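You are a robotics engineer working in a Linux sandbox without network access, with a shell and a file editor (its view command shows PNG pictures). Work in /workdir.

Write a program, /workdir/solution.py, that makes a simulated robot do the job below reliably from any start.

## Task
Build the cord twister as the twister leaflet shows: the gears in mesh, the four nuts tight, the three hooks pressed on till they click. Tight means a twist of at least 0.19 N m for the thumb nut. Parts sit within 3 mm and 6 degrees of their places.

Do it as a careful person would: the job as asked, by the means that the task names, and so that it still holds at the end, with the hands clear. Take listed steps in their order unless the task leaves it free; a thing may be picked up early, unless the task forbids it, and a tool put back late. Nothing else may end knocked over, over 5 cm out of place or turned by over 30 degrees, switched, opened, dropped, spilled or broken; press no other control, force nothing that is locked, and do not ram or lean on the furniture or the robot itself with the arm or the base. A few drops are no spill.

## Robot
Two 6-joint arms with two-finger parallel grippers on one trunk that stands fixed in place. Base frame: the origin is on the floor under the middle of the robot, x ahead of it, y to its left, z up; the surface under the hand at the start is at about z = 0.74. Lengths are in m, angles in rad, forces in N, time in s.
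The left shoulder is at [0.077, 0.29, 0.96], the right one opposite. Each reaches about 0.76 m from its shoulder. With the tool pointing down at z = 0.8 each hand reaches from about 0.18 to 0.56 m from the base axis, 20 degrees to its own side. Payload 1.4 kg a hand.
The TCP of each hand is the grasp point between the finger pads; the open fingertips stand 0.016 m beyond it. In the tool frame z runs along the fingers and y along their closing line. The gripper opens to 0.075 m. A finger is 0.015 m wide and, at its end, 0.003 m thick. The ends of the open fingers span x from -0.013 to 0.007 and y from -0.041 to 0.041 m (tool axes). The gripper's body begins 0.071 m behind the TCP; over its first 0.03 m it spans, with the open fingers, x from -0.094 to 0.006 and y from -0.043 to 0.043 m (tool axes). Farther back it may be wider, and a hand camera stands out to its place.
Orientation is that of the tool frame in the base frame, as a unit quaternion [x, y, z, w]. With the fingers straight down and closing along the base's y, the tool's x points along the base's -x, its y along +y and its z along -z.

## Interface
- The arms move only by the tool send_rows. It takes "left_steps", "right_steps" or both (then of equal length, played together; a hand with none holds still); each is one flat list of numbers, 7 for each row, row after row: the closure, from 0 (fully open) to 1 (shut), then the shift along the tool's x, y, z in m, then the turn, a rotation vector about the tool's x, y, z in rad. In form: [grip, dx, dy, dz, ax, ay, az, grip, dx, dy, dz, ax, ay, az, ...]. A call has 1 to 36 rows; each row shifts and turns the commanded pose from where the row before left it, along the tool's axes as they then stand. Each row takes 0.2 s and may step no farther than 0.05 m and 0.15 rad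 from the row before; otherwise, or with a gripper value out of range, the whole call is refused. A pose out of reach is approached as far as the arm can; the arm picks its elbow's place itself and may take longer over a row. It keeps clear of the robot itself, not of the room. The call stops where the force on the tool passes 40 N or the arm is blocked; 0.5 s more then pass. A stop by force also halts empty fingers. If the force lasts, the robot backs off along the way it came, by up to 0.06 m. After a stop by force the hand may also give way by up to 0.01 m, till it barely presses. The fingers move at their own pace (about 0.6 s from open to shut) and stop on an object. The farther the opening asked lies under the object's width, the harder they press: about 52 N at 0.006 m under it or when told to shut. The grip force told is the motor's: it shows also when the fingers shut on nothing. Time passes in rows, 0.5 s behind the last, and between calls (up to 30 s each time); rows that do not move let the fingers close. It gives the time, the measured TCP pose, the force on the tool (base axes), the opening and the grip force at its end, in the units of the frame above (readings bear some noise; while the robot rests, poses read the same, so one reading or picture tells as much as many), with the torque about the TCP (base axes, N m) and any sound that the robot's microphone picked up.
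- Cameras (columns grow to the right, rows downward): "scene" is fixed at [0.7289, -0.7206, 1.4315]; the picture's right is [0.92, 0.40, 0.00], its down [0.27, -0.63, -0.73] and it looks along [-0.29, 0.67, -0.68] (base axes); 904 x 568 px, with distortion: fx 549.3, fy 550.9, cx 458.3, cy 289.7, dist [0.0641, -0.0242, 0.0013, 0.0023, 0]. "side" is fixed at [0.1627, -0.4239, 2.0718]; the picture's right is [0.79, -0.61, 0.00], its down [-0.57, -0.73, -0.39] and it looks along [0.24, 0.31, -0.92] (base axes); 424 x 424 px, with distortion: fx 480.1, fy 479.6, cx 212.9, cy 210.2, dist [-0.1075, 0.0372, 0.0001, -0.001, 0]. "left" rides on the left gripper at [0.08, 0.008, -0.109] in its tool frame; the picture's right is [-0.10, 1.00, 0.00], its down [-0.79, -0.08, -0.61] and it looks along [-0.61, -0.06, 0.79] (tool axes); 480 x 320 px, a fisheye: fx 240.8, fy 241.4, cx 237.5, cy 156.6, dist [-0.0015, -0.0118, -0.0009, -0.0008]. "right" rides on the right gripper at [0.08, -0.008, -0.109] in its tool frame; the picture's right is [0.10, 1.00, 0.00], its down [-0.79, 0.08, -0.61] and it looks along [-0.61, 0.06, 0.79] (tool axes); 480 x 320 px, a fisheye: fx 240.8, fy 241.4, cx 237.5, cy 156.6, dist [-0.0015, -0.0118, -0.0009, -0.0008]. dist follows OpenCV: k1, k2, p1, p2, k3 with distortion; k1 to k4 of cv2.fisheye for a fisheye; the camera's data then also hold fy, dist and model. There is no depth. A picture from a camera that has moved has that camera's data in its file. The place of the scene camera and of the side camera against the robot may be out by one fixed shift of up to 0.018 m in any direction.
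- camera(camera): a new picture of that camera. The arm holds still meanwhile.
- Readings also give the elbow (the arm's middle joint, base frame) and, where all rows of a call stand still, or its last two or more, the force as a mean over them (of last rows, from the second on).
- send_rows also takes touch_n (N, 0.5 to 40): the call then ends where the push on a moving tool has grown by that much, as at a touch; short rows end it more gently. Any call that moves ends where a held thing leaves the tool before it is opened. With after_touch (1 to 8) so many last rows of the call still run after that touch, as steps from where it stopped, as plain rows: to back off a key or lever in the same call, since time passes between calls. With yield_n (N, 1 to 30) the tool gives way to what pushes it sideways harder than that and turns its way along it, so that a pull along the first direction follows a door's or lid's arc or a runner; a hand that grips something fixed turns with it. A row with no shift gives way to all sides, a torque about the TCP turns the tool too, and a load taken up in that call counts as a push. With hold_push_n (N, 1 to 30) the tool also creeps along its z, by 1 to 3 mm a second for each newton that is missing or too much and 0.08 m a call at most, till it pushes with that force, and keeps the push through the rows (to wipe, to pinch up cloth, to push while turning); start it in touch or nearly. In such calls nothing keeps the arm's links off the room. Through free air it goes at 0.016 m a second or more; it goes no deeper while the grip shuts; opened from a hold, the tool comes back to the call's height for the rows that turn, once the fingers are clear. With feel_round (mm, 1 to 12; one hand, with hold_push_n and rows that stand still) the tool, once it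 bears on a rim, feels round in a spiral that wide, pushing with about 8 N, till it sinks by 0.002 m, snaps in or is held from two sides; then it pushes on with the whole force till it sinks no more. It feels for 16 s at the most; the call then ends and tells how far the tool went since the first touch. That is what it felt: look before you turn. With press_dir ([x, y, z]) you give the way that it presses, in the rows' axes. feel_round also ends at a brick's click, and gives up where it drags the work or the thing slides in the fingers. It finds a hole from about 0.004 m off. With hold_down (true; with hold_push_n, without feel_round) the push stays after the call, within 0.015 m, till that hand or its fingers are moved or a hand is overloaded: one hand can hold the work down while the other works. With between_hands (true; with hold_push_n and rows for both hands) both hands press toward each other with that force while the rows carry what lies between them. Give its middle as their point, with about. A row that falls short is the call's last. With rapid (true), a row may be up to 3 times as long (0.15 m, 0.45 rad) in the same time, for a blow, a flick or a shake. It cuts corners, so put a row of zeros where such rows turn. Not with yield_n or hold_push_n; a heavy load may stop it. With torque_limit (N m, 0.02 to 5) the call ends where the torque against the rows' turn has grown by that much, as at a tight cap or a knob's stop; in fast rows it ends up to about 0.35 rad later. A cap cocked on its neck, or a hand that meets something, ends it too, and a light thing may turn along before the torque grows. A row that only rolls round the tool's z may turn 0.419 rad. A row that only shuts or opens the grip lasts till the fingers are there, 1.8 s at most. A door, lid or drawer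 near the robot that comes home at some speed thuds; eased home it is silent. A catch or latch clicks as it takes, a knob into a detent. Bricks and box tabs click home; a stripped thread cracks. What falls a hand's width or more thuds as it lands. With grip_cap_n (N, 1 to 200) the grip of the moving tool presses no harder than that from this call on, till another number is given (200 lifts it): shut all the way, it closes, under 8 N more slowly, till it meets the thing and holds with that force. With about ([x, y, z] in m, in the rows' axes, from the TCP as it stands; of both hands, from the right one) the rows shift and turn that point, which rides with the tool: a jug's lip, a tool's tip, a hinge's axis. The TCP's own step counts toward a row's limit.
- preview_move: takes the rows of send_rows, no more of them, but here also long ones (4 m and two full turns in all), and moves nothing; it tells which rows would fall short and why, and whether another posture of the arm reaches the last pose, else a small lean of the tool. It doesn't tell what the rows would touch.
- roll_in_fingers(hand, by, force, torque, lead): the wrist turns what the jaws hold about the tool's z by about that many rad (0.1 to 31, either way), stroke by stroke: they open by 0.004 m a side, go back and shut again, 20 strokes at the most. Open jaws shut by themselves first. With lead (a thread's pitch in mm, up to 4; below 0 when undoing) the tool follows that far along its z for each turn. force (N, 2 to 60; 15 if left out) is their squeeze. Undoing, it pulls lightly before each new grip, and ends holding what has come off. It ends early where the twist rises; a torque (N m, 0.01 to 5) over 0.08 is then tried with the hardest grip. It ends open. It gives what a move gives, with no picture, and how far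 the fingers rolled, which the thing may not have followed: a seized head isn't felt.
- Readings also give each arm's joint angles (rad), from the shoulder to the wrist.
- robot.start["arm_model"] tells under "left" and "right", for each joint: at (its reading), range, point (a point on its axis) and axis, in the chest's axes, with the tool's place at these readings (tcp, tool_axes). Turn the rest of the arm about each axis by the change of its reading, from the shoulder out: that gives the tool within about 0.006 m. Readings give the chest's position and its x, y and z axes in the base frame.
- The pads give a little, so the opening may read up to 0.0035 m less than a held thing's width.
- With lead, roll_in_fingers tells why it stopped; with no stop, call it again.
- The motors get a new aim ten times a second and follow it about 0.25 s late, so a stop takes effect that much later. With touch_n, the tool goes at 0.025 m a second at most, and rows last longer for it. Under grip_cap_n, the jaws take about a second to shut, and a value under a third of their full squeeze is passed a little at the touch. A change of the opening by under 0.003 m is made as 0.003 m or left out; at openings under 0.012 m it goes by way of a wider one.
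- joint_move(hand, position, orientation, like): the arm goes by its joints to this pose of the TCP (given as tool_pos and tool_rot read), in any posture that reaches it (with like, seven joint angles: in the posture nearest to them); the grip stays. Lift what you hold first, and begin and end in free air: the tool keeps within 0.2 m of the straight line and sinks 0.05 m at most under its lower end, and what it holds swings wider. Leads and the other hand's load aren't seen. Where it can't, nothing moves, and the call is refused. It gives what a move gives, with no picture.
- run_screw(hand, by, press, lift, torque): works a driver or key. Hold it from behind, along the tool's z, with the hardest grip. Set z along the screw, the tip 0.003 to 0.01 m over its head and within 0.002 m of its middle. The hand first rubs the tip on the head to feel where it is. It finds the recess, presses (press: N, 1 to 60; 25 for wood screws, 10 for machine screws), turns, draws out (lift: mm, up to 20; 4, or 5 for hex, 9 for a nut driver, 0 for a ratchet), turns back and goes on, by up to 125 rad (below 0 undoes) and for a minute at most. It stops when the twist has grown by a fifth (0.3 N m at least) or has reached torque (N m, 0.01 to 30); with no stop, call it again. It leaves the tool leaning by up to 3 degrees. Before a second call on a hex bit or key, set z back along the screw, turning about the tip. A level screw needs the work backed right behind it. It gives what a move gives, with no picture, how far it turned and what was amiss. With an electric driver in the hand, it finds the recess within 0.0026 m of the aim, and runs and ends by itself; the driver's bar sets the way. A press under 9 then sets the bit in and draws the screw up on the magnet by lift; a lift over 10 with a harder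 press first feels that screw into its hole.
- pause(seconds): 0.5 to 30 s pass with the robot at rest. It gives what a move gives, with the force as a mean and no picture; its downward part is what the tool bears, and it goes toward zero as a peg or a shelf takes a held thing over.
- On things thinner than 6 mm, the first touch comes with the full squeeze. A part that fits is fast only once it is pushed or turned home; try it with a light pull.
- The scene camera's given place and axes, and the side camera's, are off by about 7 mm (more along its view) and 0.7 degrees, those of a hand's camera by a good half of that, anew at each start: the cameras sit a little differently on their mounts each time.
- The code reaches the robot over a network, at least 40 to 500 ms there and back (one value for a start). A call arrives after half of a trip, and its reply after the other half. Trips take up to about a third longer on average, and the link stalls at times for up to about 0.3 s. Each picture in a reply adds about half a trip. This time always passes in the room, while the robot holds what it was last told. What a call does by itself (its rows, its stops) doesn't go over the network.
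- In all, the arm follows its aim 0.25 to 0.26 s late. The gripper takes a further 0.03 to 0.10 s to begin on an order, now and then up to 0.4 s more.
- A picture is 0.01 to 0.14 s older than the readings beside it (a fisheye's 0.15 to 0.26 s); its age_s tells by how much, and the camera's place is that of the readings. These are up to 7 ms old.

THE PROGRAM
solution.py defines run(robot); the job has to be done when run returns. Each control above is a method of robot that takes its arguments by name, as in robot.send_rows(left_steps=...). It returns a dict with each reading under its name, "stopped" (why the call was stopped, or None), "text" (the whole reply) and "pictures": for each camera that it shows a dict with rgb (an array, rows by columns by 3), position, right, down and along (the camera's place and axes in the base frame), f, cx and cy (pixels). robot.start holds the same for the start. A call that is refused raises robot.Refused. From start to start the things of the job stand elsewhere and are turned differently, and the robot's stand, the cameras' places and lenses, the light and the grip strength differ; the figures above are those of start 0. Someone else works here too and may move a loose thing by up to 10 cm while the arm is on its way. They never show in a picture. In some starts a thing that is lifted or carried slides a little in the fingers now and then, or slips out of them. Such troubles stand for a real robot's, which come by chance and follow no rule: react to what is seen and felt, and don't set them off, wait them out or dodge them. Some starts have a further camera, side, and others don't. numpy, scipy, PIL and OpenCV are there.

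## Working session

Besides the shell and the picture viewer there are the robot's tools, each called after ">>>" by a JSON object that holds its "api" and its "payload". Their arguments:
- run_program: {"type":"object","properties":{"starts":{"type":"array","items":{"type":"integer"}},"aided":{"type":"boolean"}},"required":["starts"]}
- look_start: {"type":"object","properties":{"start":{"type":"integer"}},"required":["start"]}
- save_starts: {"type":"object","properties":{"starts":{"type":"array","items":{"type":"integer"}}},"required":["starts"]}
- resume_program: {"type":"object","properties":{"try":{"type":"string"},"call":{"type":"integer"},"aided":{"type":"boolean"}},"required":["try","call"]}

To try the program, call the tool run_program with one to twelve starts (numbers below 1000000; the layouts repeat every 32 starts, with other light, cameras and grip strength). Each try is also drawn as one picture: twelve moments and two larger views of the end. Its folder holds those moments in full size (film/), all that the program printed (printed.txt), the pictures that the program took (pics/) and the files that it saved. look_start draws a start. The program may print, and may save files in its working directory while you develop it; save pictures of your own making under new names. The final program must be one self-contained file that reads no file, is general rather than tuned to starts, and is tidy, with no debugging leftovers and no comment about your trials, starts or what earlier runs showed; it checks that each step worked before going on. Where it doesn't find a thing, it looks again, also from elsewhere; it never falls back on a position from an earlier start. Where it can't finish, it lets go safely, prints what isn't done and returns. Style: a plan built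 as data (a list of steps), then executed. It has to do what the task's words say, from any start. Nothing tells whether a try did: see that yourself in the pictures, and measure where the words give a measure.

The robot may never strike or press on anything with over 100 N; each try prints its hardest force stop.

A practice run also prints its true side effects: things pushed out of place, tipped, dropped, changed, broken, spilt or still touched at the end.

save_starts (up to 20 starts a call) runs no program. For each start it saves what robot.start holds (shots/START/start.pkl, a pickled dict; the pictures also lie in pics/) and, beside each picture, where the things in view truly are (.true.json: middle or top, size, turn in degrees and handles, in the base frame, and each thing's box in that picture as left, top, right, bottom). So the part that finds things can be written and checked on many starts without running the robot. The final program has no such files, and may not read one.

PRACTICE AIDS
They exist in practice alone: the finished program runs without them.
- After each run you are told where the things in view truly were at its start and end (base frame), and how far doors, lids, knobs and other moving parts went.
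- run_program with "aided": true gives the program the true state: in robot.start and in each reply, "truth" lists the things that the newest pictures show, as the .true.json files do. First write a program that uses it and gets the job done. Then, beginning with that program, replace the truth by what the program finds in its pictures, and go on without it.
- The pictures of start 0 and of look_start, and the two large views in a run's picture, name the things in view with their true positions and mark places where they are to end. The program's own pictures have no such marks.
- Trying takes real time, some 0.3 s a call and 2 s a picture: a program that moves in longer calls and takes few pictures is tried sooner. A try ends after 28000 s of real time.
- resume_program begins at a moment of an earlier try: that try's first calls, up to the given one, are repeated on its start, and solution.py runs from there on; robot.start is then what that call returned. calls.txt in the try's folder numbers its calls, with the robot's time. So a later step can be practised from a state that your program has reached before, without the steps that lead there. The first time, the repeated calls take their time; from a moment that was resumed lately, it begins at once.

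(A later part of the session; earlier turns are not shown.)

>>> {"api": "run_program", "payload": {"starts": [33,56,60,59,62,37,38,41,50,54,55], "aided": true}}

```text
start 33: the program ran to its end; ended at 2182 s after 1074 calls; force stops 0; side effects: none; picture: runs/039_start33/film.png
truly, at the start (base frame, m): drive gear middle [0.491, 0.324, 0.783], turned 89.0 degrees; small gear middle [0.565, 0.24, 0.8], turned -90.0 degrees; small gear middle [0.505, 0.24, 0.8], turned -90.0 degrees; small gear middle [0.445, 0.24, 0.8], turned -90.0 degrees; spacer middle [0.678, -0.055, 0.766], turned -59.0 degrees; spacer middle [0.4, 0.15, 0.766], turned -174.0 degrees; spacer middle [0.552, -0.27, 0.758], turned -140.0 degrees; spacer middle [0.417, -0.247, 0.766], turned 1.0 degrees; gear cover middle [0.622, -0.157, 0.775], turned -90.0 degrees; thumb nut middle [0.424, -0.018, 0.755], turned -80.0 degrees; thumb nut middle [0.709, 0.029, 0.755], turned 118.0 degrees; thumb nut middle [0.516, -0.15, 0.755], turned 26.0 degrees; thumb nut middle [0.387, -0.147, 0.755], turned 90.0 degrees; strand hook middle [0.642, 0.39, 0.75], turned 8.0 degrees; strand hook middle [0.507, 0.408, 0.75], turned 169.0 degrees; strand hook middle [0.693, 0.242, 0.756], turned -20.0 degrees
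truly, at the end (base frame, m): drive gear middle [0.591, 0.064, 0.791], turned 83.0 degrees; small gear middle [0.631, 0.064, 0.805], turned -95.0 degrees; small gear middle [0.571, 0.1, 0.805], turned -105.0 degrees; small gear middle [0.57, 0.03, 0.805], turned -114.0 degrees; spacer middle [0.648, 0.007, 0.796], turned -49.0 degrees; spacer middle [0.649, 0.123, 0.796], turned -174.0 degrees; spacer middle [0.531, 0.007, 0.796], turned -110.0 degrees; spacer middle [0.533, 0.124, 0.796], turned 30.0 degrees; gear cover middle [0.591, 0.064, 0.825], turned -91.0 degrees; thumb nut middle [0.533, 0.123, 0.831], turned -58.0 degrees; thumb nut middle [0.649, 0.122, 0.825], turned 46.0 degrees; thumb nut middle [0.648, 0.006, 0.831], turned 54.0 degrees; thumb nut middle [0.532, 0.007, 0.831], turned 125.0 degrees; strand hook middle [0.631, 0.064, 0.842], turned 13.0 degrees; strand hook middle [0.571, 0.1, 0.842], turned 108.0 degrees; strand hook middle [0.57, 0.03, 0.842], turned 87.0 degrees
left 0 [] ear rake rake rake rake rake rake rake rake ear ear ear ear cer cer cer cer W ver x W x nut nut x W x nut x W x nut ook snap x W ook snap x W ook snap calls 1074 real 2489 cpu 253 MB 636

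start 56: the program ran to its end; ended at 1861 s after 1093 calls; force stops 1, the hardest at 41 N; side effects: none; picture: runs/039_start56/film.png
truly, at the start (base frame, m): drive gear middle [0.453, 0.345, 0.783], turned -42.0 degrees; small gear middle [0.565, 0.24, 0.8], turned -90.0 degrees; small gear middle [0.505, 0.24, 0.8], turned -90.0 degrees; small gear middle [0.445, 0.24, 0.8], turned -90.0 degrees; spacer middle [0.39, 0.094, 0.766], turned -139.0 degrees; spacer middle [0.386, -0.01, 0.766], turned -77.0 degrees; spacer middle [0.482, -0.144, 0.766], turned 31.0 degrees; spacer middle [0.491, -0.309, 0.758], turned 19.0 degrees; gear cover middle [0.622, -0.157, 0.775], turned -90.0 degrees; thumb nut middle [0.373, -0.077, 0.752], turned -85.0 degrees; thumb nut middle [0.432, -0.124, 0.755], turned -90.0 degrees; thumb nut middle [0.445, -0.299, 0.747], turned -11.0 degrees; thumb nut middle [0.613, -0.269, 0.75], turned -121.0 degrees; strand hook middle [0.712, 0.28, 0.756], turned -107.0 degrees; strand hook middle [0.717, 0.104, 0.75], turned -53.0 degrees; strand hook middle [0.384, 0.188, 0.75], turned 91.0 degrees
truly, at the end (base frame, m): drive gear middle [0.59, 0.064, 0.791], turned -122.0 degrees; small gear middle [0.63, 0.065, 0.805], turned -113.0 degrees; small gear middle [0.57, 0.099, 0.805], turned -93.0 degrees; small gear middle [0.57, 0.03, 0.805], turned -103.0 degrees; spacer middle [0.648, 0.123, 0.796], turned -130.0 degrees; spacer middle [0.532, 0.123, 0.796], turned -47.0 degrees; spacer middle [0.648, 0.006, 0.796], turned 41.0 degrees; spacer middle [0.532, 0.007, 0.796], turned 48.0 degrees; gear cover middle [0.591, 0.065, 0.825], turned -90.0 degrees; thumb nut middle [0.648, 0.122, 0.831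], turned 137.0 degrees; thumb nut middle [0.687, 0.113, 0.755], turned -135.0 degrees; thumb nut middle [0.532, 0.122, 0.831], turned 18.0 degrees; thumb nut middle [0.648, 0.006, 0.831], turned 5.0 degrees; strand hook middle [0.706, 0.3, 0.756], turned -39.0 degrees; strand hook middle [0.637, 0.411, 0.749], turned -101.0 degrees; strand hook middle [0.384, 0.188, 0.75], turned 91.0 degrees
#182 set the drive gear in: the left hand was stopped: stopped in row 2 (left hand): the force on the tool passed its limit at 41 N (the readings are from after the stop); the commanded pose is now the measured one
#820 set nut 1 on: the thumb nut is not in its place
#975 set nut 4 on: no hand can bring a thumb nut to its place
#997 set nut 4 on: no hand can bring a thumb nut to its place
#1021 set nut 4 on: no hand can bring a thumb nut to its place
#1045 set nut 4 on: no hand can bring a thumb nut to its place
#1067 set nut 4 on: no hand can bring a thumb nut to its place
#1091 set nut 4 on: no hand can bring a thumb nut to its place
left 5 set nut 4 on ear jig jig jig ear rake rake rake rake rake rake rake rake ear ear ear ear cer cer W cer cer cer W ver nut W nut nut nut nut nut nut nut nut W nut calls 1093 real 2159 cpu 292 MB 488

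start 60: the program ran to its end; ended at 2070 s after 1079 calls; force stops 0; side effects: none; picture: runs/039_start60/film.png
truly, at the start (base frame, m): drive gear middle [0.473, 0.436, 0.783], turned 41.0 degrees; small gear middle [0.565, 0.29, 0.8], turned -90.0 degrees; small gear middle [0.505, 0.29, 0.8], turned -90.0 degrees; small gear middle [0.445, 0.29, 0.8], turned -90.0 degrees; spacer middle [0.387, 0.002, 0.766], turned -46.0 degrees; spacer middle [0.685, 0.008, 0.766], turned 64.0 degrees; spacer middle [0.537, -0.222, 0.758], turned 0.0 degrees; spacer middle [0.493, -0.25, 0.758], turned -43.0 degrees; gear cover middle [0.622, -0.107, 0.775], turned -90.0 degrees; thumb nut middle [0.43, 0.031, 0.755], turned -143.0 degrees; thumb nut middle [0.504, -0.061, 0.755], turned 33.0 degrees; thumb nut middle [0.526, -0.137, 0.755], turned -10.0 degrees; thumb nut middle [0.451, -0.13, 0.755], turned 78.0 degrees; strand hook middle [0.694, 0.381, 0.756], turned -143.0 degrees; strand hook middle [0.702, 0.43, 0.756], turned -102.0 degrees; strand hook middle [0.685, 0.063, 0.756], turned -9.0 degrees
truly, at the end (base frame, m): drive gear middle [0.588, 0.114, 0.791], turned 22.0 degrees; small gear middle [0.629, 0.114, 0.805], turned -110.0 degrees; small gear middle [0.568, 0.149, 0.805], turned -90.0 degrees; small gear middle [0.568, 0.079, 0.805], turned -100.0 degrees; spacer middle [0.647, 0.057, 0.796], turned -19.0 degrees; spacer middle [0.647, 0.172, 0.796], turned 55.0 degrees; spacer middle [0.531, 0.173, 0.796], turned 30.0 degrees; spacer middle [0.53, 0.057, 0.796], turned -14.0 degrees; gear cover middle [0.588, 0.114, 0.825], turned -89.0 degrees; thumb nut middle [0.646, 0.172, 0.831], turned -123.0 degrees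; thumb nut middle [0.646, 0.056, 0.831], turned 48.0 degrees; thumb nut middle [0.53, 0.056, 0.825], turned -31.0 degrees; thumb nut middle [0.53, 0.172, 0.831], turned 104.0 degrees; strand hook middle [0.629, 0.114, 0.842], turned 11.0 degrees; strand hook middle [0.568, 0.149, 0.842], turned 4.0 degrees; strand hook middle [0.568, 0.079, 0.842], turned -150.0 degrees
#686 set nut 3 on: the thumb nut is not where it was
left 0 [] ear rake rake rake rake rake ear jig W ear ear ear ear cer cer cer cer W ver x W x nut nut W nut x W nut nut ook snap ook snap x W x x ook snap calls 1079 real 2343 cpu 243 MB 541

start 59: the program ran to its end; ended at 3689 s after 2165 calls; force stops 1, the hardest at 41 N; side effects: twister nut is still touched; picture: runs/039_start59/film.png
truly, at the start (base frame, m): drive gear middle [0.377, 0.158, 0.775], turned 0.0 degrees; small gear middle [0.565, 0.19, 0.8], turned -90.0 degrees; small gear middle [0.505, 0.19, 0.8], turned -90.0 degrees; small gear middle [0.445, 0.19, 0.8], turned -90.0 degrees; spacer middle [0.736, -0.047, 0.748], turned -93.0 degrees; spacer middle [0.437, -0.1, 0.766], turned 2.0 degrees; spacer middle [0.583, -0.378, 0.758], turned 105.0 degrees; spacer middle [0.433, -0.373, 0.758], turned 49.0 degrees; gear cover middle [0.622, -0.207, 0.775], turned -90.0 degrees; thumb nut middle [0.392, -0.12, 0.755], turned 150.0 degrees; thumb nut middle [0.376, -0.048, 0.748], turned 70.0 degrees; thumb nut middle [0.714, -0.213, 0.755], turned 45.0 degrees; thumb nut middle [0.532, -0.38, 0.747], turned 174.0 degrees; strand hook middle [0.702, 0.201, 0.756], turned -175.0 degrees; strand hook middle [0.714, 0.063, 0.759], turned 140.0 degrees; strand hook middle [0.433, 0.263, 0.756],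 turned -126.0 degrees
truly, at the end (base frame, m): drive gear middle [0.591, 0.014, 0.791], turned 52.0 degrees; small gear middle [0.57, -0.021, 0.805], turned -32.0 degrees; small gear middle [0.631, 0.014, 0.805], turned 142.0 degrees; small gear middle [0.571, 0.049, 0.805], turned -112.0 degrees; spacer middle [0.532, -0.044, 0.796], turned -37.0 degrees; spacer middle [0.649, 0.072, 0.796], turned 32.0 degrees; spacer middle [0.648, -0.045, 0.796], turned 101.0 degrees; spacer middle [0.533, 0.072, 0.796], turned 68.0 degrees; gear cover middle [0.591, 0.014, 0.825], turned -90.0 degrees; thumb nut middle [0.648, -0.044, 0.831], turned 115.0 degrees; thumb nut middle [0.649, 0.071, 0.831], turned 48.0 degrees; thumb nut middle [0.736, -0.335, 0.752], turned 95.0 degrees; thumb nut middle [0.533, 0.072, 0.825], turned -166.0 degrees; strand hook middle [0.658, 0.235, 0.769], turned 160.0 degrees; strand hook middle [0.738, 0.258, 0.749], turned 90.0 degrees; strand hook middle [0.435, 0.263, 0.756], turned -126.0 degrees
#230 fetch the parts from behind the base: the left hand was stopped: stopped in row 20 (left hand): the force on the tool passed its limit at 41 N (the readings are from after the stop); the commanded pose is now the measured one
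#392 fetch the parts from behind the base: the left hand finds no free way
#485 mesh small gear 1: the small gear is not where it was
#770 mesh small gear 1: the small gear does not go into its place
#1061 mesh small gear 1: the small gear does not go into its place
#1342 mesh small gear 1: the small gear does not go into its place
#1672 slide spacer 2 on: the spacer sits askew in the fingers
#1767 slide spacer 3 on: the right hand was stopped: stopped in row 7 (right hand): the held thing left the tool; the commanded pose is now the measured one
#1960 set nut 2 on: the thumb nut lies elsewhere than it seemed to
#1992 set nut 2 on: the thumb nut sits askew in the fingers
['TimeoutError: LIMIT', '']
left 4 set nut 4 on ear rake push push ear jig push push push push push push push push push push push push push x W x x x x x x x x x x x x x x W x x x x x x x x ear x x x x x W x x x x x x x x x x x x x x W x ear ear ear cer x W x cer cer x W cer x W cer jig jig cer cer W ver nut x W nut nut push push calls 2165 real 3700 cpu 397 MB 548

start 62: the program ran to its end; ended at 2083 s after 855 calls; force stops 0; side effects: none; picture: runs/039_start62/film.png
truly, at the start (base frame, m): drive gear middle [0.475, 0.174, 0.783], turned -10.0 degrees; small gear middle [0.615, 0.24, 0.8], turned -90.0 degrees; small gear middle [0.555, 0.24, 0.8], turned -90.0 degrees; small gear middle [0.495, 0.24, 0.8], turned -90.0 degrees; spacer middle [0.438, -0.041, 0.766], turned -124.0 degrees; spacer middle [0.756, 0.016, 0.766], turned 16.0 degrees; spacer middle [0.633, -0.327, 0.758], turned 127.0 degrees; spacer middle [0.509, -0.292, 0.758], turned 157.0 degrees; gear cover middle [0.672, -0.157, 0.775], turned -90.0 degrees; thumb nut middle [0.423, 0.039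, 0.752], turned -85.0 degrees; thumb nut middle [0.422, -0.1, 0.747], turned -120.0 degrees; thumb nut middle [0.444, -0.218, 0.755], turned -179.0 degrees; thumb nut middle [0.505, -0.147, 0.755], turned -142.0 degrees; strand hook middle [0.636, 0.191, 0.756], turned -52.0 degrees; strand hook middle [0.569, 0.39, 0.75], turned -27.0 degrees; strand hook middle [0.478, 0.386, 0.756], turned -38.0 degrees
truly, at the end (base frame, m): drive gear middle [0.64, 0.065, 0.791], turned -4.0 degrees; small gear middle [0.681, 0.065, 0.805], turned -99.0 degrees; small gear middle [0.62, 0.1, 0.805], turned -109.0 degrees; small gear middle [0.62, 0.03, 0.805], turned -119.0 degrees; spacer middle [0.699, 0.122, 0.796], turned -92.0 degrees; spacer middle [0.672, -0.081, 0.756], turned 75.0 degrees; spacer middle [0.698, 0.007, 0.796], turned 157.0 degrees; spacer middle [0.583, 0.124, 0.796], turned -163.0 degrees; gear cover middle [0.68, -0.161, 0.775], turned -57.0 degrees; thumb nut middle [0.423, 0.039, 0.752], turned -85.0 degrees; thumb nut middle [0.422, -0.1, 0.747], turned -120.0 degrees; thumb nut middle [0.444, -0.218, 0.755], turned -179.0 degrees; thumb nut middle [0.505, -0.147, 0.755], turned -142.0 degrees; strand hook middle [0.636, 0.191, 0.756], turned -52.0 degrees; strand hook middle [0.57, 0.39, 0.75], turned -27.0 degrees; strand hook middle [0.478, 0.386, 0.756], turned -38.0 degrees
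#630 slide spacer 4 on: no hand can bring a spacer to its place
#670 slide spacer 4 on: no hand can bring a spacer to its place
#716 slide spacer 4 on: no hand can bring a spacer to its place
#764 slide spacer 4 on: no hand can bring a spacer to its place
#806 slide spacer 4 on: no hand can bring a spacer to its place
#854 slide spacer 4 on: no hand can bring a spacer to its place
left 10 slide spacer 4 on ear W ear rake rake rake rake rake rake push ear ear ear ear cer cer cer push calls 855 real 1993 cpu 372 MB 544

start 37: the program ran to its end; ended at 1918 s after 924 calls; force stops 0; side effects: none; picture: runs/039_start37/film.png
truly, at the start (base frame, m): drive gear middle [0.539, 0.395, 0.783], turned 103.0 degrees; small gear middle [0.415, 0.29, 0.8], turned -90.0 degrees; small gear middle [0.355, 0.29, 0.8], turned -90.0 degrees; small gear middle [0.295, 0.29, 0.8], turned -90.0 degrees; spacer middle [0.373, -0.033, 0.766], turned 15.0 degrees; spacer middle [0.323, -0.025, 0.766], turned -96.0 degrees; spacer middle [0.312, -0.184, 0.766], turned 34.0 degrees; spacer middle [0.307, -0.138, 0.766], turned 159.0 degrees; gear cover middle [0.472, -0.107, 0.775], turned -90.0 degrees; thumb nut middle [0.322, 0.023, 0.755], turned -70.0 degrees; thumb nut middle [0.229, 0.132, 0.751], turned 63.0 degrees; thumb nut middle [0.341, -0.265, 0.747], turned 42.0 degrees; thumb nut middle [0.396, -0.224, 0.747], turned -177.0 degrees; strand hook middle [0.257, 0.218, 0.756], turned 117.0 degrees; strand hook middle [0.284, 0.355, 0.756], turned -38.0 degrees; strand hook middle [0.274, 0.397, 0.756], turned 25.0 degrees
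truly, at the end (base frame, m): drive gear middle [0.44, 0.116, 0.791], turned 89.0 degrees; small gear middle [0.48, 0.115, 0.805], turned -13.0 degrees; small gear middle [0.42, 0.151, 0.805], turned -115.0 degrees; small gear middle [0.419, 0.081, 0.805], turned -124.0 degrees; spacer middle [0.498, 0.173, 0.796], turned 43.0 degrees; spacer middle [0.497, 0.058, 0.796], turned -78.0 degrees; spacer middle [0.381, 0.057, 0.796], turned 56.0 degrees; spacer middle [0.382, 0.174, 0.796], turned -162.0 degrees; gear cover middle [0.44, 0.116, 0.825], turned -91.0 degrees; thumb nut middle [0.498, 0.173, 0.825], turned 38.0 degrees; thumb nut middle [0.381, 0.058, 0.831], turned 38.0 degrees; thumb nut middle [0.382, 0.174, 0.831], turned 63.0 degrees; thumb nut middle [0.497, 0.057, 0.831], turned 152.0 degrees; strand hook middle [0.42, 0.08, 0.842], turned -67.0 degrees; strand hook middle [0.48, 0.115, 0.842], turned -91.0 degrees; strand hook middle [0.42, 0.151, 0.842], turned 17.0 degrees
#786 press hook 2 on: the hook is not where it was
#869 press hook 3 on: the hook is not where it was
left 0 [] ear ear ear ear cer cer cer cer W ver nut nut nut x W nut x W ook snap x W ook snap ook snap calls 924 real 2151 cpu 245 MB 493

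start 38: the program ran to its end; ended at 2286 s after 1530 calls; force stops 0; side effects: none; picture: runs/039_start38/film.png
truly, at the start (base frame, m): drive gear middle [0.459, 0.411, 0.783], turned 96.0 degrees; small gear middle [0.515, 0.29, 0.8], turned -90.0 degrees; small gear middle [0.455, 0.29, 0.8], turned -90.0 degrees; small gear middle [0.395, 0.29, 0.8], turned -90.0 degrees; spacer middle [0.4, 0.225, 0.766], turned 156.0 degrees; spacer middle [0.599, -0.006, 0.766], turned 100.0 degrees; spacer middle [0.456, -0.194, 0.766], turned -100.0 degrees; spacer middle [0.39, -0.14, 0.766], turned 175.0 degrees; gear cover middle [0.572, -0.107, 0.775], turned -90.0 degrees; thumb nut middle [0.328, -0.023, 0.751], turned -107.0 degrees; thumb nut middle [0.328, 0.065, 0.751], turned -65.0 degrees; thumb nut middle [0.335, -0.273, 0.747], turned 165.0 degrees; thumb nut middle [0.308, -0.092, 0.747], turned -117.0 degrees; strand hook middle [0.627, 0.377, 0.756], turned 166.0 degrees; strand hook middle [0.371, 0.357, 0.756], turned 59.0 degrees; strand hook middle [0.488, 0.234, 0.756], turned 31.0 degrees
truly, at the end (base frame, m): drive gear middle [0.541, 0.115, 0.791], turned 80.0 degrees; small gear middle [0.581, 0.115, 0.805], turned -117.0 degrees; small gear middle [0.52, 0.149, 0.805], turned -8.0 degrees; small gear middle [0.52, 0.08, 0.805], turned -108.0 degrees; spacer middle [0.599, 0.056, 0.796], turned 147.0 degrees; spacer middle [0.599, 0.172, 0.796], turned 100.0 degrees; spacer middle [0.482, 0.056, 0.796], turned -69.0 degrees; spacer middle [0.483, 0.172, 0.796], turned -154.0 degrees; gear cover middle [0.541, 0.114, 0.825], turned -90.0 degrees; thumb nut middle [0.482, 0.172, 0.831], turned -144.0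 degrees; thumb nut middle [0.598, 0.173, 0.831], turned -31.0 degrees; thumb nut middle [0.598, 0.057, 0.825], turned 154.0 degrees; thumb nut middle [0.482, 0.056, 0.831], turned -153.0 degrees; strand hook middle [0.581, 0.114, 0.842], turned -103.0 degrees; strand hook middle [0.521, 0.08, 0.842], turned 49.0 degrees; strand hook middle [0.521, 0.15, 0.842], turned 42.0 degrees
#557 set nut 1 on: the left hand did not get to its place: stopped in row 11 (left hand): the held thing left the tool; the commanded pose is now the measured one
#985 set nut 3 on: the thumb nut does not go into its place
left 0 [] ear ear x W x x x x ear ear cer cer cer cer W ver nut x W x nut x W x x x x x x x x x x x x x x noW x x x x x x x x x nut nut x W x x x x x ook snap ook snap ook snap calls 1530 real 2695 cpu 213 MB 544

start 41: the program ran to its end; ended at 1814 s after 962 calls; force stops 0; side effects: none; picture: runs/039_start41/film.png
truly, at the start (base frame, m): drive gear middle [0.658, 0.221, 0.783], turned -180.0 degrees; small gear middle [0.515, 0.14, 0.8], turned -90.0 degrees; small gear middle [0.455, 0.14, 0.8], turned -90.0 degrees; small gear middle [0.395, 0.14, 0.8], turned -90.0 degrees; spacer middle [0.362, 0.072, 0.766], turned 110.0 degrees; spacer middle [0.47, -0.137, 0.766], turned 103.0 degrees; spacer middle [0.583, -0.395, 0.758], turned -35.0 degrees; spacer middle [0.371, -0.393, 0.758], turned 51.0 degrees; gear cover middle [0.572, -0.257, 0.775], turned -90.0 degrees; thumb nut middle [0.349, 0.114, 0.755], turned -101.0 degrees; thumb nut middle [0.377, -0.131, 0.755], turned 73.0 degrees; thumb nut middle [0.486, -0.267, 0.755], turned 60.0 degrees; thumb nut middle [0.421, -0.41, 0.747], turned -14.0 degrees; strand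 hook middle [0.375, 0.005, 0.756], turned -152.0 degrees; strand hook middle [0.424, 0.194, 0.756], turned 178.0 degrees; strand hook middle [0.531, 0.267, 0.756], turned 33.0 degrees
truly, at the end (base frame, m): drive gear middle [0.538, -0.034, 0.791], turned -169.0 degrees; small gear middle [0.579, -0.034, 0.805], turned -92.0 degrees; small gear middle [0.518, 0.001, 0.805], turned -102.0 degrees; small gear middle [0.518, -0.069, 0.805], turned -111.0 degrees; spacer middle [0.598, -0.091, 0.796], turned 80.0 degrees; spacer middle [0.596, 0.025, 0.796], turned 113.0 degrees; spacer middle [0.48, 0.023, 0.796], turned 17.0 degrees; spacer middle [0.481, -0.092, 0.796], turned 92.0 degrees; gear cover middle [0.538, -0.035, 0.825], turned -89.0 degrees; thumb nut middle [0.596, 0.025, 0.825], turned 176.0 degrees; thumb nut middle [0.48, 0.023, 0.831], turned 85.0 degrees; thumb nut middle [0.597, -0.091, 0.831], turned 88.0 degrees; thumb nut middle [0.481, -0.093, 0.831], turned 27.0 degrees; strand hook middle [0.579, -0.033, 0.842], turned 46.0 degrees; strand hook middle [0.518, 0.001, 0.842], turned 4.0 degrees; strand hook middle [0.519, -0.069, 0.842], turned -11.0 degrees
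#543 tighten nut 1: the fingers closed to 0 mm on the nut
#561 tighten nut 1: the fingers closed to 0 mm on the nut
#575 tighten nut 1: the fingers closed to 0 mm on the nut
#587 tighten nut 1: the fingers closed to 0 mm on the nut
#601 tighten nut 1: the fingers closed to 0 mm on the nut
left 0 [] ear ear ear ear cer cer cer cer W ver nut nut nut x W nut x W x ook snap x W ook snap ook snap calls 962 real 2165 cpu 190 MB 496

start 50: the program ran to its end; ended at 1632 s after 851 calls; force stops 0; side effects: none; picture: runs/039_start50/film.png
truly, at the start (base frame, m): drive gear middle [0.575, 0.241, 0.771], turned -49.0 degrees; small gear middle [0.465, 0.19, 0.8], turned -90.0 degrees; small gear middle [0.405, 0.19, 0.8], turned -90.0 degrees; small gear middle [0.345, 0.19, 0.8], turned -90.0 degrees; spacer middle [0.386, 0.14, 0.766], turned -140.0 degrees; spacer middle [0.272, -0.126, 0.758], turned 71.0 degrees; spacer middle [0.353, -0.233, 0.766], turned -176.0 degrees; spacer middle [0.34, -0.324, 0.758], turned 87.0 degrees; gear cover middle [0.522, -0.207, 0.775], turned -90.0 degrees; thumb nut middle [0.375, -0.09, 0.755], turned -64.0 degrees; thumb nut middle [0.613, -0.05, 0.755], turned 132.0 degrees; thumb nut middle [0.304, -0.228, 0.755], turned -94.0 degrees; thumb nut middle [0.462, -0.317, 0.751], turned -36.0 degrees; strand hook middle [0.324, 0.024, 0.756], turned -104.0 degrees; strand hook middle [0.566, 0.151, 0.756], turned -40.0 degrees; strand hook middle [0.332, 0.132, 0.756], turned 172.0 degrees
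truly, at the end (base frame, m): drive gear middle [0.49, 0.015, 0.791], turned -147.0 degrees; small gear middle [0.53, 0.015, 0.805], turned -102.0 degrees; small gear middle [0.47, 0.05, 0.805], turned 10.0 degrees; small gear middle [0.47, -0.02, 0.805], turned -121.0 degrees; spacer middle [0.549, 0.073, 0.796], turned -142.0 degrees; spacer middle [0.432, 0.074, 0.796], turned 100.0 degrees; spacer middle [0.547, -0.043, 0.796], turned -145.0 degrees; spacer middle [0.431, -0.043, 0.796], turned 145.0 degrees; gear cover middle [0.49, 0.015, 0.825], turned -90.0 degrees; thumb nut middle [0.547, -0.043, 0.825], turned -114.0 degrees; thumb nut middle [0.548, 0.073, 0.831], turned 88.0 degrees; thumb nut middle [0.432, 0.073, 0.831], turned -72.0 degrees; thumb nut middle [0.431, -0.043, 0.831], turned 74.0 degrees; strand hook middle [0.47, -0.02, 0.842], turned -68.0 degrees; strand hook middle [0.47, 0.05, 0.842], turned -4.0 degrees; strand hook middle [0.53, 0.014, 0.842], turned -93.0 degrees
left 0 [] ear ear x W x ear ear cer cer cer cer W ver nut nut nut nut x W x ook snap x W ook snap ook snap calls 851 real 1925 cpu 167 MB 481

start 54: the program ran to its end; ended at 1883 s after 1055 calls; force stops 0; side effects: none; picture: runs/039_start54/film.png
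truly, at the start (base frame, m): drive gear middle [0.314, 0.286, 0.783], turned 40.0 degrees; small gear middle [0.465, 0.19, 0.8], turned -90.0 degrees; small gear middle [0.405, 0.19, 0.8], turned -90.0 degrees; small gear middle [0.345, 0.19, 0.8], turned -90.0 degrees; spacer middle [0.521, -0.103, 0.766], turned -166.0 degrees; spacer middle [0.581, -0.101, 0.766], turned 158.0 degrees; spacer middle [0.566, -0.381, 0.758], turned -47.0 degrees; spacer middle [0.427, -0.288, 0.766], turned -177.0 degrees; gear cover middle [0.522, -0.207, 0.775], turned -90.0 degrees; thumb nut middle [0.408, -0.115, 0.755], turned 23.0 degrees; thumb nut middle [0.322, -0.083, 0.755], turned -56.0 degrees; thumb nut middle [0.297, -0.338, 0.747], turned -134.0 degrees; thumb nut middle [0.38, -0.214, 0.755], turned -3.0 degrees; strand hook middle [0.576, 0.25, 0.756], turned 62.0 degrees; strand hook middle [0.402, 0.284, 0.756], turned 57.0 degrees; strand hook middle [0.519, 0.224, 0.756], turned 94.0 degrees
truly, at the end (base frame, m): drive gear middle [0.491, 0.015, 0.791], turned 56.0 degrees; small gear middle [0.531, 0.015, 0.805], turned -111.0 degrees; small gear middle [0.47, 0.05, 0.805], turned 1.0 degrees; small gear middle [0.47, -0.02, 0.805], turned -100.0 degrees; spacer middle [0.548, -0.043, 0.796], turned -157.0 degrees; spacer middle [0.548, 0.073, 0.796], turned 178.0 degrees; spacer middle [0.432, -0.044, 0.796], turned -5.0 degrees; spacer middle [0.432, 0.072, 0.796], turned -136.0 degrees; gear cover middle [0.49, 0.015, 0.825], turned -90.0 degrees; thumb nut middle [0.548, 0.073, 0.831], turned 46.0 degrees; thumb nut middle [0.432, -0.043, 0.831], turned 43.0 degrees; thumb nut middle [0.432, 0.073, 0.831], turned -54.0 degrees; thumb nut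 middle [0.548, -0.043, 0.825], turned -57.0 degrees; strand hook middle [0.47, 0.05, 0.842], turned 49.0 degrees; strand hook middle [0.471, -0.02, 0.842], turned 71.0 degrees; strand hook middle [0.531, 0.015, 0.842], turned 53.0 degrees
#560 set nut 2 on: the right hand did not get to its place: stopped in row 5 (right hand): the held thing left the tool; the commanded pose is now the measured one
#752 set nut 4 on: the thumb nut sits askew in the fingers
#784 set nut 4 on: the left hand did not get to its place: stopped in row 5 (left hand): the held thing left the tool; the commanded pose is now the measured one
#803 set nut 4 on: the right hand did not get to its place: stopped in row 4 (right hand): the held thing left the tool; the commanded pose is now the measured one
left 0 [] ear push ear ear ear cer cer cer cer W x ver nut nut nut x W nut x W ook snap ook snap ook snap calls 1055 real 2224 cpu 310 MB 443

start 55: the program ran to its end; ended at 1659 s after 843 calls; force stops 0; side effects: none; picture: runs/039_start55/film.png
truly, at the start (base frame, m): drive gear middle [0.636, 0.264, 0.768], turned 114.0 degrees; small gear middle [0.465, 0.29, 0.8], turned -90.0 degrees; small gear middle [0.405, 0.29, 0.8], turned -90.0 degrees; small gear middle [0.345, 0.29, 0.8], turned -90.0 degrees; spacer middle [0.293, -0.055, 0.766], turned -153.0 degrees; spacer middle [0.623, 0.143, 0.758], turned -122.0 degrees; spacer middle [0.442, -0.273, 0.758], turned -48.0 degrees; spacer middle [0.383, -0.109, 0.766], turned 55.0 degrees; gear cover middle [0.522, -0.107, 0.775], turned -90.0 degrees; thumb nut middle [0.298, -0.008, 0.755], turned -45.0 degrees; thumb nut middle [0.408, -0.038, 0.755], turned 150.0 degrees; thumb nut middle [0.522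, -0.201, 0.755], turned 105.0 degrees; thumb nut middle [0.568, -0.195, 0.755], turned -174.0 degrees; strand hook middle [0.509, 0.336, 0.756], turned -4.0 degrees; strand hook middle [0.291, 0.324, 0.756], turned 47.0 degrees; strand hook middle [0.537, 0.427, 0.756], turned 38.0 degrees
truly, at the end (base frame, m): drive gear middle [0.489, 0.114, 0.791], turned 62.0 degrees; small gear middle [0.53, 0.114, 0.805], turned 2.0 degrees; small gear middle [0.469, 0.15, 0.805], turned -99.0 degrees; small gear middle [0.469, 0.08, 0.805], turned -47.0 degrees; spacer middle [0.431, 0.173, 0.796], turned -110.0 degrees; spacer middle [0.548, 0.172, 0.796], turned -124.0 degrees; spacer middle [0.431, 0.057, 0.796], turned -5.0 degrees; spacer middle [0.548, 0.057, 0.796], turned 75.0 degrees; gear cover middle [0.489, 0.114, 0.825], turned -90.0 degrees; thumb nut middle [0.432, 0.173, 0.825], turned -51.0 degrees; thumb nut middle [0.548, 0.172, 0.831], turned 19.0 degrees; thumb nut middle [0.431, 0.057, 0.831], turned 147.0 degrees; thumb nut middle [0.547, 0.056, 0.831], turned -145.0 degrees; strand hook middle [0.53, 0.114, 0.842], turned -79.0 degrees; strand hook middle [0.469, 0.08, 0.842], turned 89.0 degrees; strand hook middle [0.469, 0.149, 0.842], turned -67.0 degrees
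#501 set nut 1 on: the left hand was stopped: stopped in row 7 (left hand): the held thing left the tool; the commanded pose is now the measured one
left 0 [] ear x W ear ear ear cer cer cer cer W ver nut nut nut nut x W ook snap x W ook snap ook snap calls 843 real 1894 cpu 175 MB 405
```

```bash
cd /workdir; grep -n "checkpoint 13 \|checkpoint 14 " runs/039_start41/log.txt; awk '/== checkpoint 13 /{p=1} p' runs/039_start41/log.txt | sed 's/  */ /g; s/T=\[[^]]*\]//' | cut -c1-150 | head -64
```

```text
690:== checkpoint 13 call 488 tighten nut 1 real 1094 cpu 125 MB 408
876:== checkpoint 14 call 635 set nut 2 on real 1595 cpu 163 MB 408
== checkpoint 13 call 488 tighten nut 1 real 1094 cpu 125 MB 408
 STROKES left tilt 50 at [-6.9 0. 17.8] 20.0..-75.0 0.8s
#489 t=886.6 send_rows r 16 p=[ 273. -430.1 983.3] F=[1.0, 0.0, 0.3]  w=34.3 g=0.1 
#490 t=891.2 send_rows l 19 p=[593.9 36.2 849.9] F=[-1.6, 0.2, 0.5]  w=38.4 g=0.0 
#491 camera left
 SIGHT [-0.9 -1.4 -1.9]mm [-0.2 0.7 0.2]deg [0.3 0.5 0.2]
#492 t=893.3 send_rows l 4 p=[594. 34.9 823.5] F=[1.8, -0.3, 0.5]  w=38.4 g=0.1 
#493 t=896.0 send_rows l 7 {'grip_cap_n': 30, 'rapid': True} p=[600.4 27.7 834.4] F=[-1.7, 1.3, 1.2]  w=22.3 g=26.7 
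#494 t=898.8 send_rows l 10 {'torque_limit': 0.2, 'rapid': True} p=[590. 37.1 813.4] F=[9.3, -5.7, -2.3]  w=22.3 g=27.3 
#495 t=902.5 send_rows l 11 {'grip_cap_n': 30, 'rapid': True} p=[598.9 28. 832.3] F=[1.7, -1.6, 1.8]  w=22.6 g=28.2 
#496 t=905.3 send_rows l 10 {'torque_limit': 0.2, 'rapid': True} p=[588.8 37.8 810.1] F=[8.3, -6.7, -2.0]  w=22.3 g=26.3 
#497 t=909.1 send_rows l 11 {'grip_cap_n': 30, 'rapid': True} p=[600.4 28.9 836.6] F=[2.5, -0.9, 3.8]  w=22.3 g=27.8 
#498 t=911.8 send_rows l 10 {'torque_limit': 0.2, 'rapid': True} p=[588.3 36.2 812.2] F=[8.4, -6.2, -0.2]  w=22.3 g=27.5 
#499 t=915.6 send_rows l 11 {'grip_cap_n': 30, 'rapid': True} p=[598.9 28.6 835.3] F=[0.3, -1.6, 4.2]  w=22.5 g=27.7 
#500 t=918.6 send_rows l 10 {'torque_limit': 0.2, 'rapid': True} p=[598.1 33.6 823.5] F=[6.4, -3.4, 0.6]  w=22.3 g=26.8 
#501 t=922.6 send_rows l 11 {'grip_cap_n': 30, 'rapid': True} p=[599.7 28.5 835.8] F=[-0.6, -0.2, 3.6]  w=22.3 g=27.6 
#502 t=925.3 send_rows l 10 {'torque_limit': 0.2, 'rapid': True} p=[590.5 35.8 814. ] F=[7.2, -4.5, 0.4]  w=22.3 g=26.7 
#503 t=929.0 send_rows l 11 {'grip_cap_n': 30, 'rapid': True} p=[599.3 28.9 834.1] F=[0.0, -1.0, 1.9]  w=22.6 g=27.6 
#504 t=931.9 send_rows l 10 {'torque_limit': 0.2, 'rapid': True} p=[589.1 36.3 811.5] F=[7.7, -5.5, -1.1]  w=22.3 g=26.4 
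#505 t=935.6 send_rows l 11 {'grip_cap_n': 30, 'rapid': True} p=[598.2 28.1 832.2] F=[1.0, -1.4, 1.9]  w=22.5 g=27.6 
#506 t=938.3 send_rows l 10 {'torque_limit': 0.2, 'rapid': True} p=[590.8 36.9 812.2] F=[7.8, -4.2, -0.5]  w=22.3 g=27.1 
#507 t=942.3 send_rows l 11 {'grip_cap_n': 30, 'rapid': True} p=[597.8 28.3 829.7] F=[1.8, -0.8, -0.6]  w=22.6 g=27.6 
#508 t=945.1 send_rows l 10 {'torque_limit': 0.2, 'rapid': True} p=[591.6 37.8 812.2] F=[6.7, -6.1, -0.6]  w=22.6 g=27.4 
#509 t=948.8 send_rows l 11 {'grip_cap_n': 30, 'rapid': True} p=[599.8 29.5 835.6] F=[0.8, -1.8, 2.7]  w=22.3 g=27.5 
#510 t=951.7 send_rows l 10 {'torque_limit': 0.2, 'rapid': True} p=[594.6 34.4 817.6] F=[1.4, -4.1, -2.0]  w=22.3 g=27.1 
#511 t=955.6 send_rows l 11 {'grip_cap_n': 30, 'rapid': True} p=[599. 28.3 832.7] F=[1.0, -0.7, 1.7]  w=22.5 g=27.6 
#512 t=958.4 send_rows l 10 {'torque_limit': 0.2, 'rapid': True} p=[591.9 36.1 813.3] F=[7.0, -3.7, -0.2]  w=22.3 g=26.4 
#513 t=962.4 send_rows l 11 {'grip_cap_n': 30, 'rapid': True} p=[597.9 28.2 831.8] F=[-1.1, 1.4, -0.5]  w=22.5 g=28.0 
#514 t=965.2 send_rows l 10 {'torque_limit': 0.2, 'rapid': True} p=[588.5 38.1 810.2] F=[8.4, -5.0, -1.7]  w=22.3 g=26.8 
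#515 t=968.9 send_rows l 11 {'grip_cap_n': 30, 'rapid': True} p=[600.3 29. 835. ] F=[-1.0, 0.3, 3.5]  w=22.3 g=27.2 
#516 t=971.7 send_rows l 10 {'torque_limit': 0.2, 'rapid': True} p=[590.5 35.6 814.1] F=[6.9, -5.8, 0.6]  w=22.2 g=26.6 
#517 t=975.4 send_rows l 11 {'grip_cap_n': 30, 'rapid': True} p=[599.7 29. 832.4] F=[-1.1, 0.7, 0.9]  w=22.5 g=27.1 
#518 t=978.1 send_rows l 10 {'torque_limit': 0.2, 'rapid': True} p=[590. 36. 810.7] F=[-1.8, -3.7, -6.4]  w=22.3 g=26.1 
#519 t=982.0 send_rows l 11 {'grip_cap_n': 30, 'rapid': True} p=[599. 28.5 834.8] F=[2.3, -2.5, 2.2]  w=22.3 g=28.6 
#520 t=984.8 send_rows l 10 {'torque_limit': 0.2, 'rapid': True} p=[593. 35.3 817. ] F=[6.7, -3.2, 0.1]  w=22.3 g=28.3 
#521 t=988.6 send_rows l 11 {'grip_cap_n': 30, 'rapid': True} p=[599.8 28.3 834.9] F=[-1.1, 1.3, 2.3]  w=22.3 g=27.3 
#522 t=991.5 send_rows l 10 {'torque_limit': 0.2, 'rapid': True} p=[591. 35.4 814.1] F=[6.5, -4.8, 0.0]  w=22.2 g=27.5 
#523 t=995.0 send_rows l 11 {'grip_cap_n': 30, 'rapid': True} p=[599.1 28.5 833. ] F=[2.6, -2.4, 3.0]  w=22.5 g=26.8 
#524 t=997.8 send_rows l 10 {'torque_limit': 0.2, 'rapid': True} p=[591.1 36.1 813.7] F=[6.7, -5.1, -5.6]  w=22.3 g=26.0 
#525 t=1001.5 send_rows l 11 {'grip_cap_n': 30, 'rapid': True} p=[598.2 28.4 832.8] F=[3.1, -2.1, 2.9]  w=22.3 g=28.2 
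#526 t=1004.3 send_rows l 10 {'torque_limit': 0.2, 'rapid': True} p=[590.8 37.1 812.5] F=[5.8, -4.7, -0.5]  w=22.3 g=28.9 
#527 t=1008.3 send_rows l 11 {'grip_cap_n': 30, 'rapid': True} p=[601.1 29.6 836.3] F=[-0.7, -0.4, 4.8]  w=22.2 g=27.1 
#528 t=1011.0 send_rows l 10 {'torque_limit': 0.2, 'rapid': True} p=[592.4 33.8 816.5] F=[6.4, -4.3, 0.3]  w=22.2 g=28.0 
#529 t=1014.9 send_rows l 11 {'grip_cap_n': 30, 'rapid': True} p=[597.6 28.1 830.4] F=[-0.5, -0.1, 0.4]  w=22.6 g=26.0 
#530 t=1017.7 send_rows l 10 {'torque_limit': 0.2, 'rapid': True} p=[589.6 38.1 810.5] F=[9.0, -4.9, -2.4]  w=22.3 g=29.2 
#531 t=1021.5 send_rows l 11 {'grip_cap_n': 30, 'rapid': True} p=[599. 28.9 834.1] F=[0.1, -0.9, 2.6]  w=22.3 g=27.4 
#532 t=1024.2 send_rows l 10 {'torque_limit': 0.2, 'rapid': True} p=[593.7 35.4 817.4] F=[6.3, -4.1, 0.5]  w=22.3 g=26.6 
#533 t=1028.0 send_rows l 11 {'grip_cap_n': 30, 'rapid': True} p=[601. 28.5 835.9] F=[-1.9, 1.3, 3.7]  w=22.3 g=26.9 
#534 t=1030.7 send_rows l 10 {'torque_limit': 0.2, 'rapid': True} p=[589.3 34.6 813. ] F=[6.9, -4.4, -0.4]  w=22.2 g=26.6 
#535 t=1034.5 send_rows l 11 {'grip_cap_n': 30, 'rapid': True} p=[598.4 28.9 831.5] F=[1.1, -0.2, 1.2]  w=22.5 g=26.7 
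#536 t=1037.3 send_rows l 10 {'torque_limit': 0.2, 'rapid': True} p=[590.3 37.5 811. ] F=[5.4, -4.9, 0.2]  w=22.3 g=29.8 
#537 t=1040.8 send_rows l 11 {'grip_cap_n': 30, 'rapid': True} p=[600.6 29.2 836.2] F=[-0.5, 0.2, 3.3]  w=22.3 g=28.6 
#538 t=1043.7 send_rows l 10 {'torque_limit': 0.2, 'rapid': True} p=[591.8 34.5 816.2] F=[5.6, -3.5, 0.0]  w=22.2 g=28.4 
#539 t=1047.4 send_rows l 11 {'grip_cap_n': 30, 'rapid': True} p=[599.5 28.6 834.5] F=[1.7, -1.8, 1.6]  w=22.3 g=26.7 
#540 t=1050.1 send_rows l 10 {'torque_limit': 0.2, 'rapid': True} p=[592.7 35.2 816.2] F=[7.7, -4.0, -0.4]  w=22.2 g=29.2 
#541 t=1054.0 send_rows l 11 {'grip_cap_n': 30, 'rapid': True} p=[600.6 28.9 835.1] F=[4.1, -3.0, 2.5]  w=22.3 g=30.0 
#542 t=1055.6 send_rows l 10 {'torque_limit': 0.2, 'rapid': True} p=[599.6 29.6 829.1] F=[-0.2, 1.1, -7.8]  w=22.2 g=28.9 stopped in row 3 (left hand)
#543 t=1058.0 send_rows l 6 {'grip_cap_n': 45, 'rapid': True} p=[602.7 27.3 840. ] F=[3.4, -1.7, 0.4]  w=0.0 g=36.7 
!!! tighten nut 1: the fingers closed to 0 mm on the nut
#544 t=1059.1 send_rows l 1 {'grip_cap_n': 200} p=[603.5 27.1 839.7] F=[1.7, -0.2, 0.8]  w=13.9 g=0.1 
#545 t=1061.3 send_rows l 7 p=[603. 28.1 868.8] F=[0.0, 0.0, 0.0]  w=13.9 g=0.0 
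#546 t=1064.5 send_rows l 11 p=[613.2 67.7 870.7] F=[-0.2, 1.0, 0.1]  w=13.9 g=0.1 
#547 t=1065.5 joint_mov l 0 {'hand': 'left', 'position': [0.613, 0.068, 0.871], 'like': [0.314, 1.03, 0.0, 0.815, 0.812, 1.525, 1.26], 'orientation': 
#548 t=1067.0 send_rows l 4 p=[607.7 71.1 862.4] F=[0.1, 0.0, -0.3]  w=13.9 g=0.0 
```

```bash
cd /workdir && awk '/== checkpoint 13 /{p=1} /== checkpoint 14 /{p=0} p' runs/039_start41/log.txt | sed 's/  */ /g; s/T=\[[^]]*\]//; s/send_rows//; s/t=[0-9.]* //; s/, .rapid.: True//' | cut -c1-125 | tail -n +65 | grep -E "SIGHT|STROKES|grip_cap|torque|!!!|GAUGE|IDENT" | head -60; grep -h "SIGHT" runs/039_start41/log.txt | awk '{$1=$1};1' | cut -c1-50 | head -0
```

```text
 IDENT ov[105, 106] thumb nut at [603. 20. 820.] asked [602. 22. 825.] sc 0.77 tilt 4.0 head -35.0 5.1s TRUE [-7. 5. 5.] tilt
 SIGHT [ 1.9 0.8 -1.1]mm [0.1 0.3 0.4]deg [0.1 0.4 0.4]
 GAUGE ov107 thumb nut False h -2.5 sc 0.64/ 0.15 TRUE [-7. 5. 1.] tilt 0 yaw -163.0
 SIGHT [ 1.5 -4.6 1. ]mm [ 0. -0.1 0.2]deg [1. 0.2 1.2]
 GAUGE ov108 thumb nut True h -1.2 sc 0.64/ 0.25 TRUE [-6. 3. 0.] tilt 0 yaw -163.0
 STROKES left tilt 50 at [-6.9 0. 17.8] 20.0..-75.0 0.8s
 SIGHT [-2.5 -1.8 -1.5]mm [-0.2 0.7 0.2]deg [0.3 0.5 0.2]
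#559  l 7 {'grip_cap_n': 30} p=[595.9 27.5 833.3] F=[-1.7, 1.3, 2.6]  w=24.0 g=28.6 
#560  l 10 {'torque_limit': 0.2} p=[594.3 31.1 826.3] F=[-0.4, 0.9, -0.3]  w=22.3 g=28.7 stopped in row 4 (left hand): the to
#561  l 6 {'grip_cap_n': 45} p=[602.2 30.7 838.3] F=[3.3, -1.8, 4.3]  w=0.0 g=35.6 
!!! tighten nut 1: the fingers closed to 0 mm on the nut
#562  l 1 {'grip_cap_n': 200} p=[601.1 31. 838.2] F=[-1.6, 0.9, 2.4]  w=13.9 g=0.1 
 IDENT ov[109, 110] thumb nut at [603. 19. 819.] asked [602. 22. 825.] sc 0.79 tilt 4.0 head -38.0 4.7s TRUE [-7. 6. 6.] tilt
 SIGHT [ 1.6 0.7 -1.6]mm [0.1 0.3 0.4]deg [0.1 0.4 0.4]
 GAUGE ov111 thumb nut True h -2.4 sc 0.63/ 0.35 TRUE [-6. 3. 0.] tilt 0 yaw -169.0
 STROKES left tilt 50 at [-6.9 0. 17.8] 20.0..-75.0 0.8s
 SIGHT [ 0.5 -2.7 -2.5]mm [ 0.1 0.5 -0. ]deg [0.3 0.6 0.2]
#575  l 7 {'grip_cap_n': 30} p=[604.3 27.5 838. ] F=[-2.2, 1.2, 3.3]  w=0.0 g=30.0 
!!! tighten nut 1: the fingers closed to 0 mm on the nut
#576  l 1 {'grip_cap_n': 200} p=[604.2 27.2 838.5] F=[1.2, 0.1, 3.8]  w=13.9 g=0.0 
 IDENT ov[112, 113] thumb nut at [603. 20. 821.] asked [602. 22. 825.] sc 0.77 tilt 5.0 head -44.0 4.2s TRUE [-7. 5. 4.] tilt
 SIGHT [ 1.3 0.6 -1.7]mm [0.1 0.4 0.5]deg [0.1 0.4 0.4]
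 GAUGE ov114 thumb nut True h -2.2 sc 0.64/ 0.36 TRUE [-6. 3. 0.] tilt 0 yaw -169.0
 STROKES left tilt 50 at [-6.9 0. 17.8] 20.0..-75.0 0.7s
 SIGHT [ 1.1 -3.3 -2. ]mm [0.2 0.7 0.3]deg [0.3 0.5 0.3]
#587  l 7 {'grip_cap_n': 30} p=[604. 27.9 838.9] F=[2.5, -2.5, 3.3]  w=0.0 g=30.0 
!!! tighten nut 1: the fingers closed to 0 mm on the nut
#588  l 1 {'grip_cap_n': 200} p=[604.6 27. 838.6] F=[0.2, 0.2, 3.3]  w=13.9 g=0.1 
 IDENT ov[115, 116] thumb nut at [603. 20. 820.] asked [602. 22. 825.] sc 0.79 tilt 5.0 head -39.0 4.5s TRUE [-7. 5. 5.] tilt
 SIGHT [ 1.5 0.8 -1.3]mm [0.1 0.3 0.4]deg [0.1 0.4 0.4]
 GAUGE ov117 thumb nut False h -2.5 sc 0.69/ 0.14 TRUE [-7. 5. 1.] tilt 0 yaw -169.0
 SIGHT [ 1.5 -4.8 0.9]mm [-0. -0.1 0.2]deg [1. 0.2 1.2]
 GAUGE ov118 thumb nut True h -1.3 sc 0.70/ 0.24 TRUE [-6. 3. 0.] tilt 0 yaw -169.0
 STROKES left tilt 50 at [-6.9 0. 17.8] 20.0..-75.0 0.8s
 SIGHT [-2.6 -1.8 -1.7]mm [-0.2 0.7 0.1]deg [0.3 0.5 0.2]
#601  l 7 {'grip_cap_n': 30} p=[601.2 28.3 838. ] F=[-0.5, 0.9, 3.6]  w=0.0 g=33.0 
!!! tighten nut 1: the fingers closed to 0 mm on the nut
#602  l 1 {'grip_cap_n': 200} p=[601.4 28.1 838.2] F=[-1.2, 0.7, 3.3]  w=13.9 g=0.1 
 IDENT ov[119, 120] thumb nut at [603. 19. 820.] asked [602. 22. 825.] sc 0.79 tilt 5.0 head -42.0 4.7s TRUE [-7. 6. 5.] tilt
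 SIGHT [ 2.1 0.7 -0.9]mm [0.1 0.3 0.4]deg [0.1 0.4 0.4]
 GAUGE ov121 thumb nut True h -2.5 sc 0.62/ 0.35 TRUE [-6. 3. 0.] tilt 0 yaw -169.0
 STROKES left tilt 50 at [-6.9 0. 17.8] 20.0..-75.0 0.8s
 SIGHT [-1.9 -1. -1.7]mm [-0.2 0.7 0.2]deg [0.3 0.5 0.2]
#613  l 7 {'grip_cap_n': 30} p=[598.2 29. 834.4] F=[-0.2, 1.0, 0.5]  w=23.7 g=28.5 
#614  l 10 {'torque_limit': 0.2} p=[599. 28.9 832.8] F=[-0.8, 2.0, -3.4]  w=23.8 g=29.1 stopped in row 2 (left hand): the tor
#615  l 4 {'grip_cap_n': 45} p=[597.8 27.5 835. ] F=[1.4, -0.5, -1.1]  w=23.4 g=49.8 
#628  l 8 {'grip_cap_n': 30} p=[597.7 29.3 835.6] F=[-0.3, -2.2, 2.6]  w=22.3 g=27.6 
#629  l 10 {'torque_limit': 0.2} p=[601.6 27.8 840.5] F=[-3.2, 2.1, 0.7]  w=11.1 g=0.0 stopped in row 2 (left hand): the torq
#630  l 4 {'grip_cap_n': 45} p=[596.1 27.7 828.8] F=[2.8, -2.4, 0.4]  w=22.6 g=50.4 
#633  l 2 {'grip_cap_n': 200} p=[592.5 32.2 825.8] F=[0.2, 0.8, 0.2]  w=38.9 g=0.1 
 SIGHT [ 2.5 -4.5 -1.6]mm [0. 0.3 0.2]deg [0.4 0.2 0.2]
 GAUGE ov122 thumb nut True h -0.3 sc 0.65/ 0.49 TRUE [-6. 3. 0.] tilt 0 yaw 176.0
```

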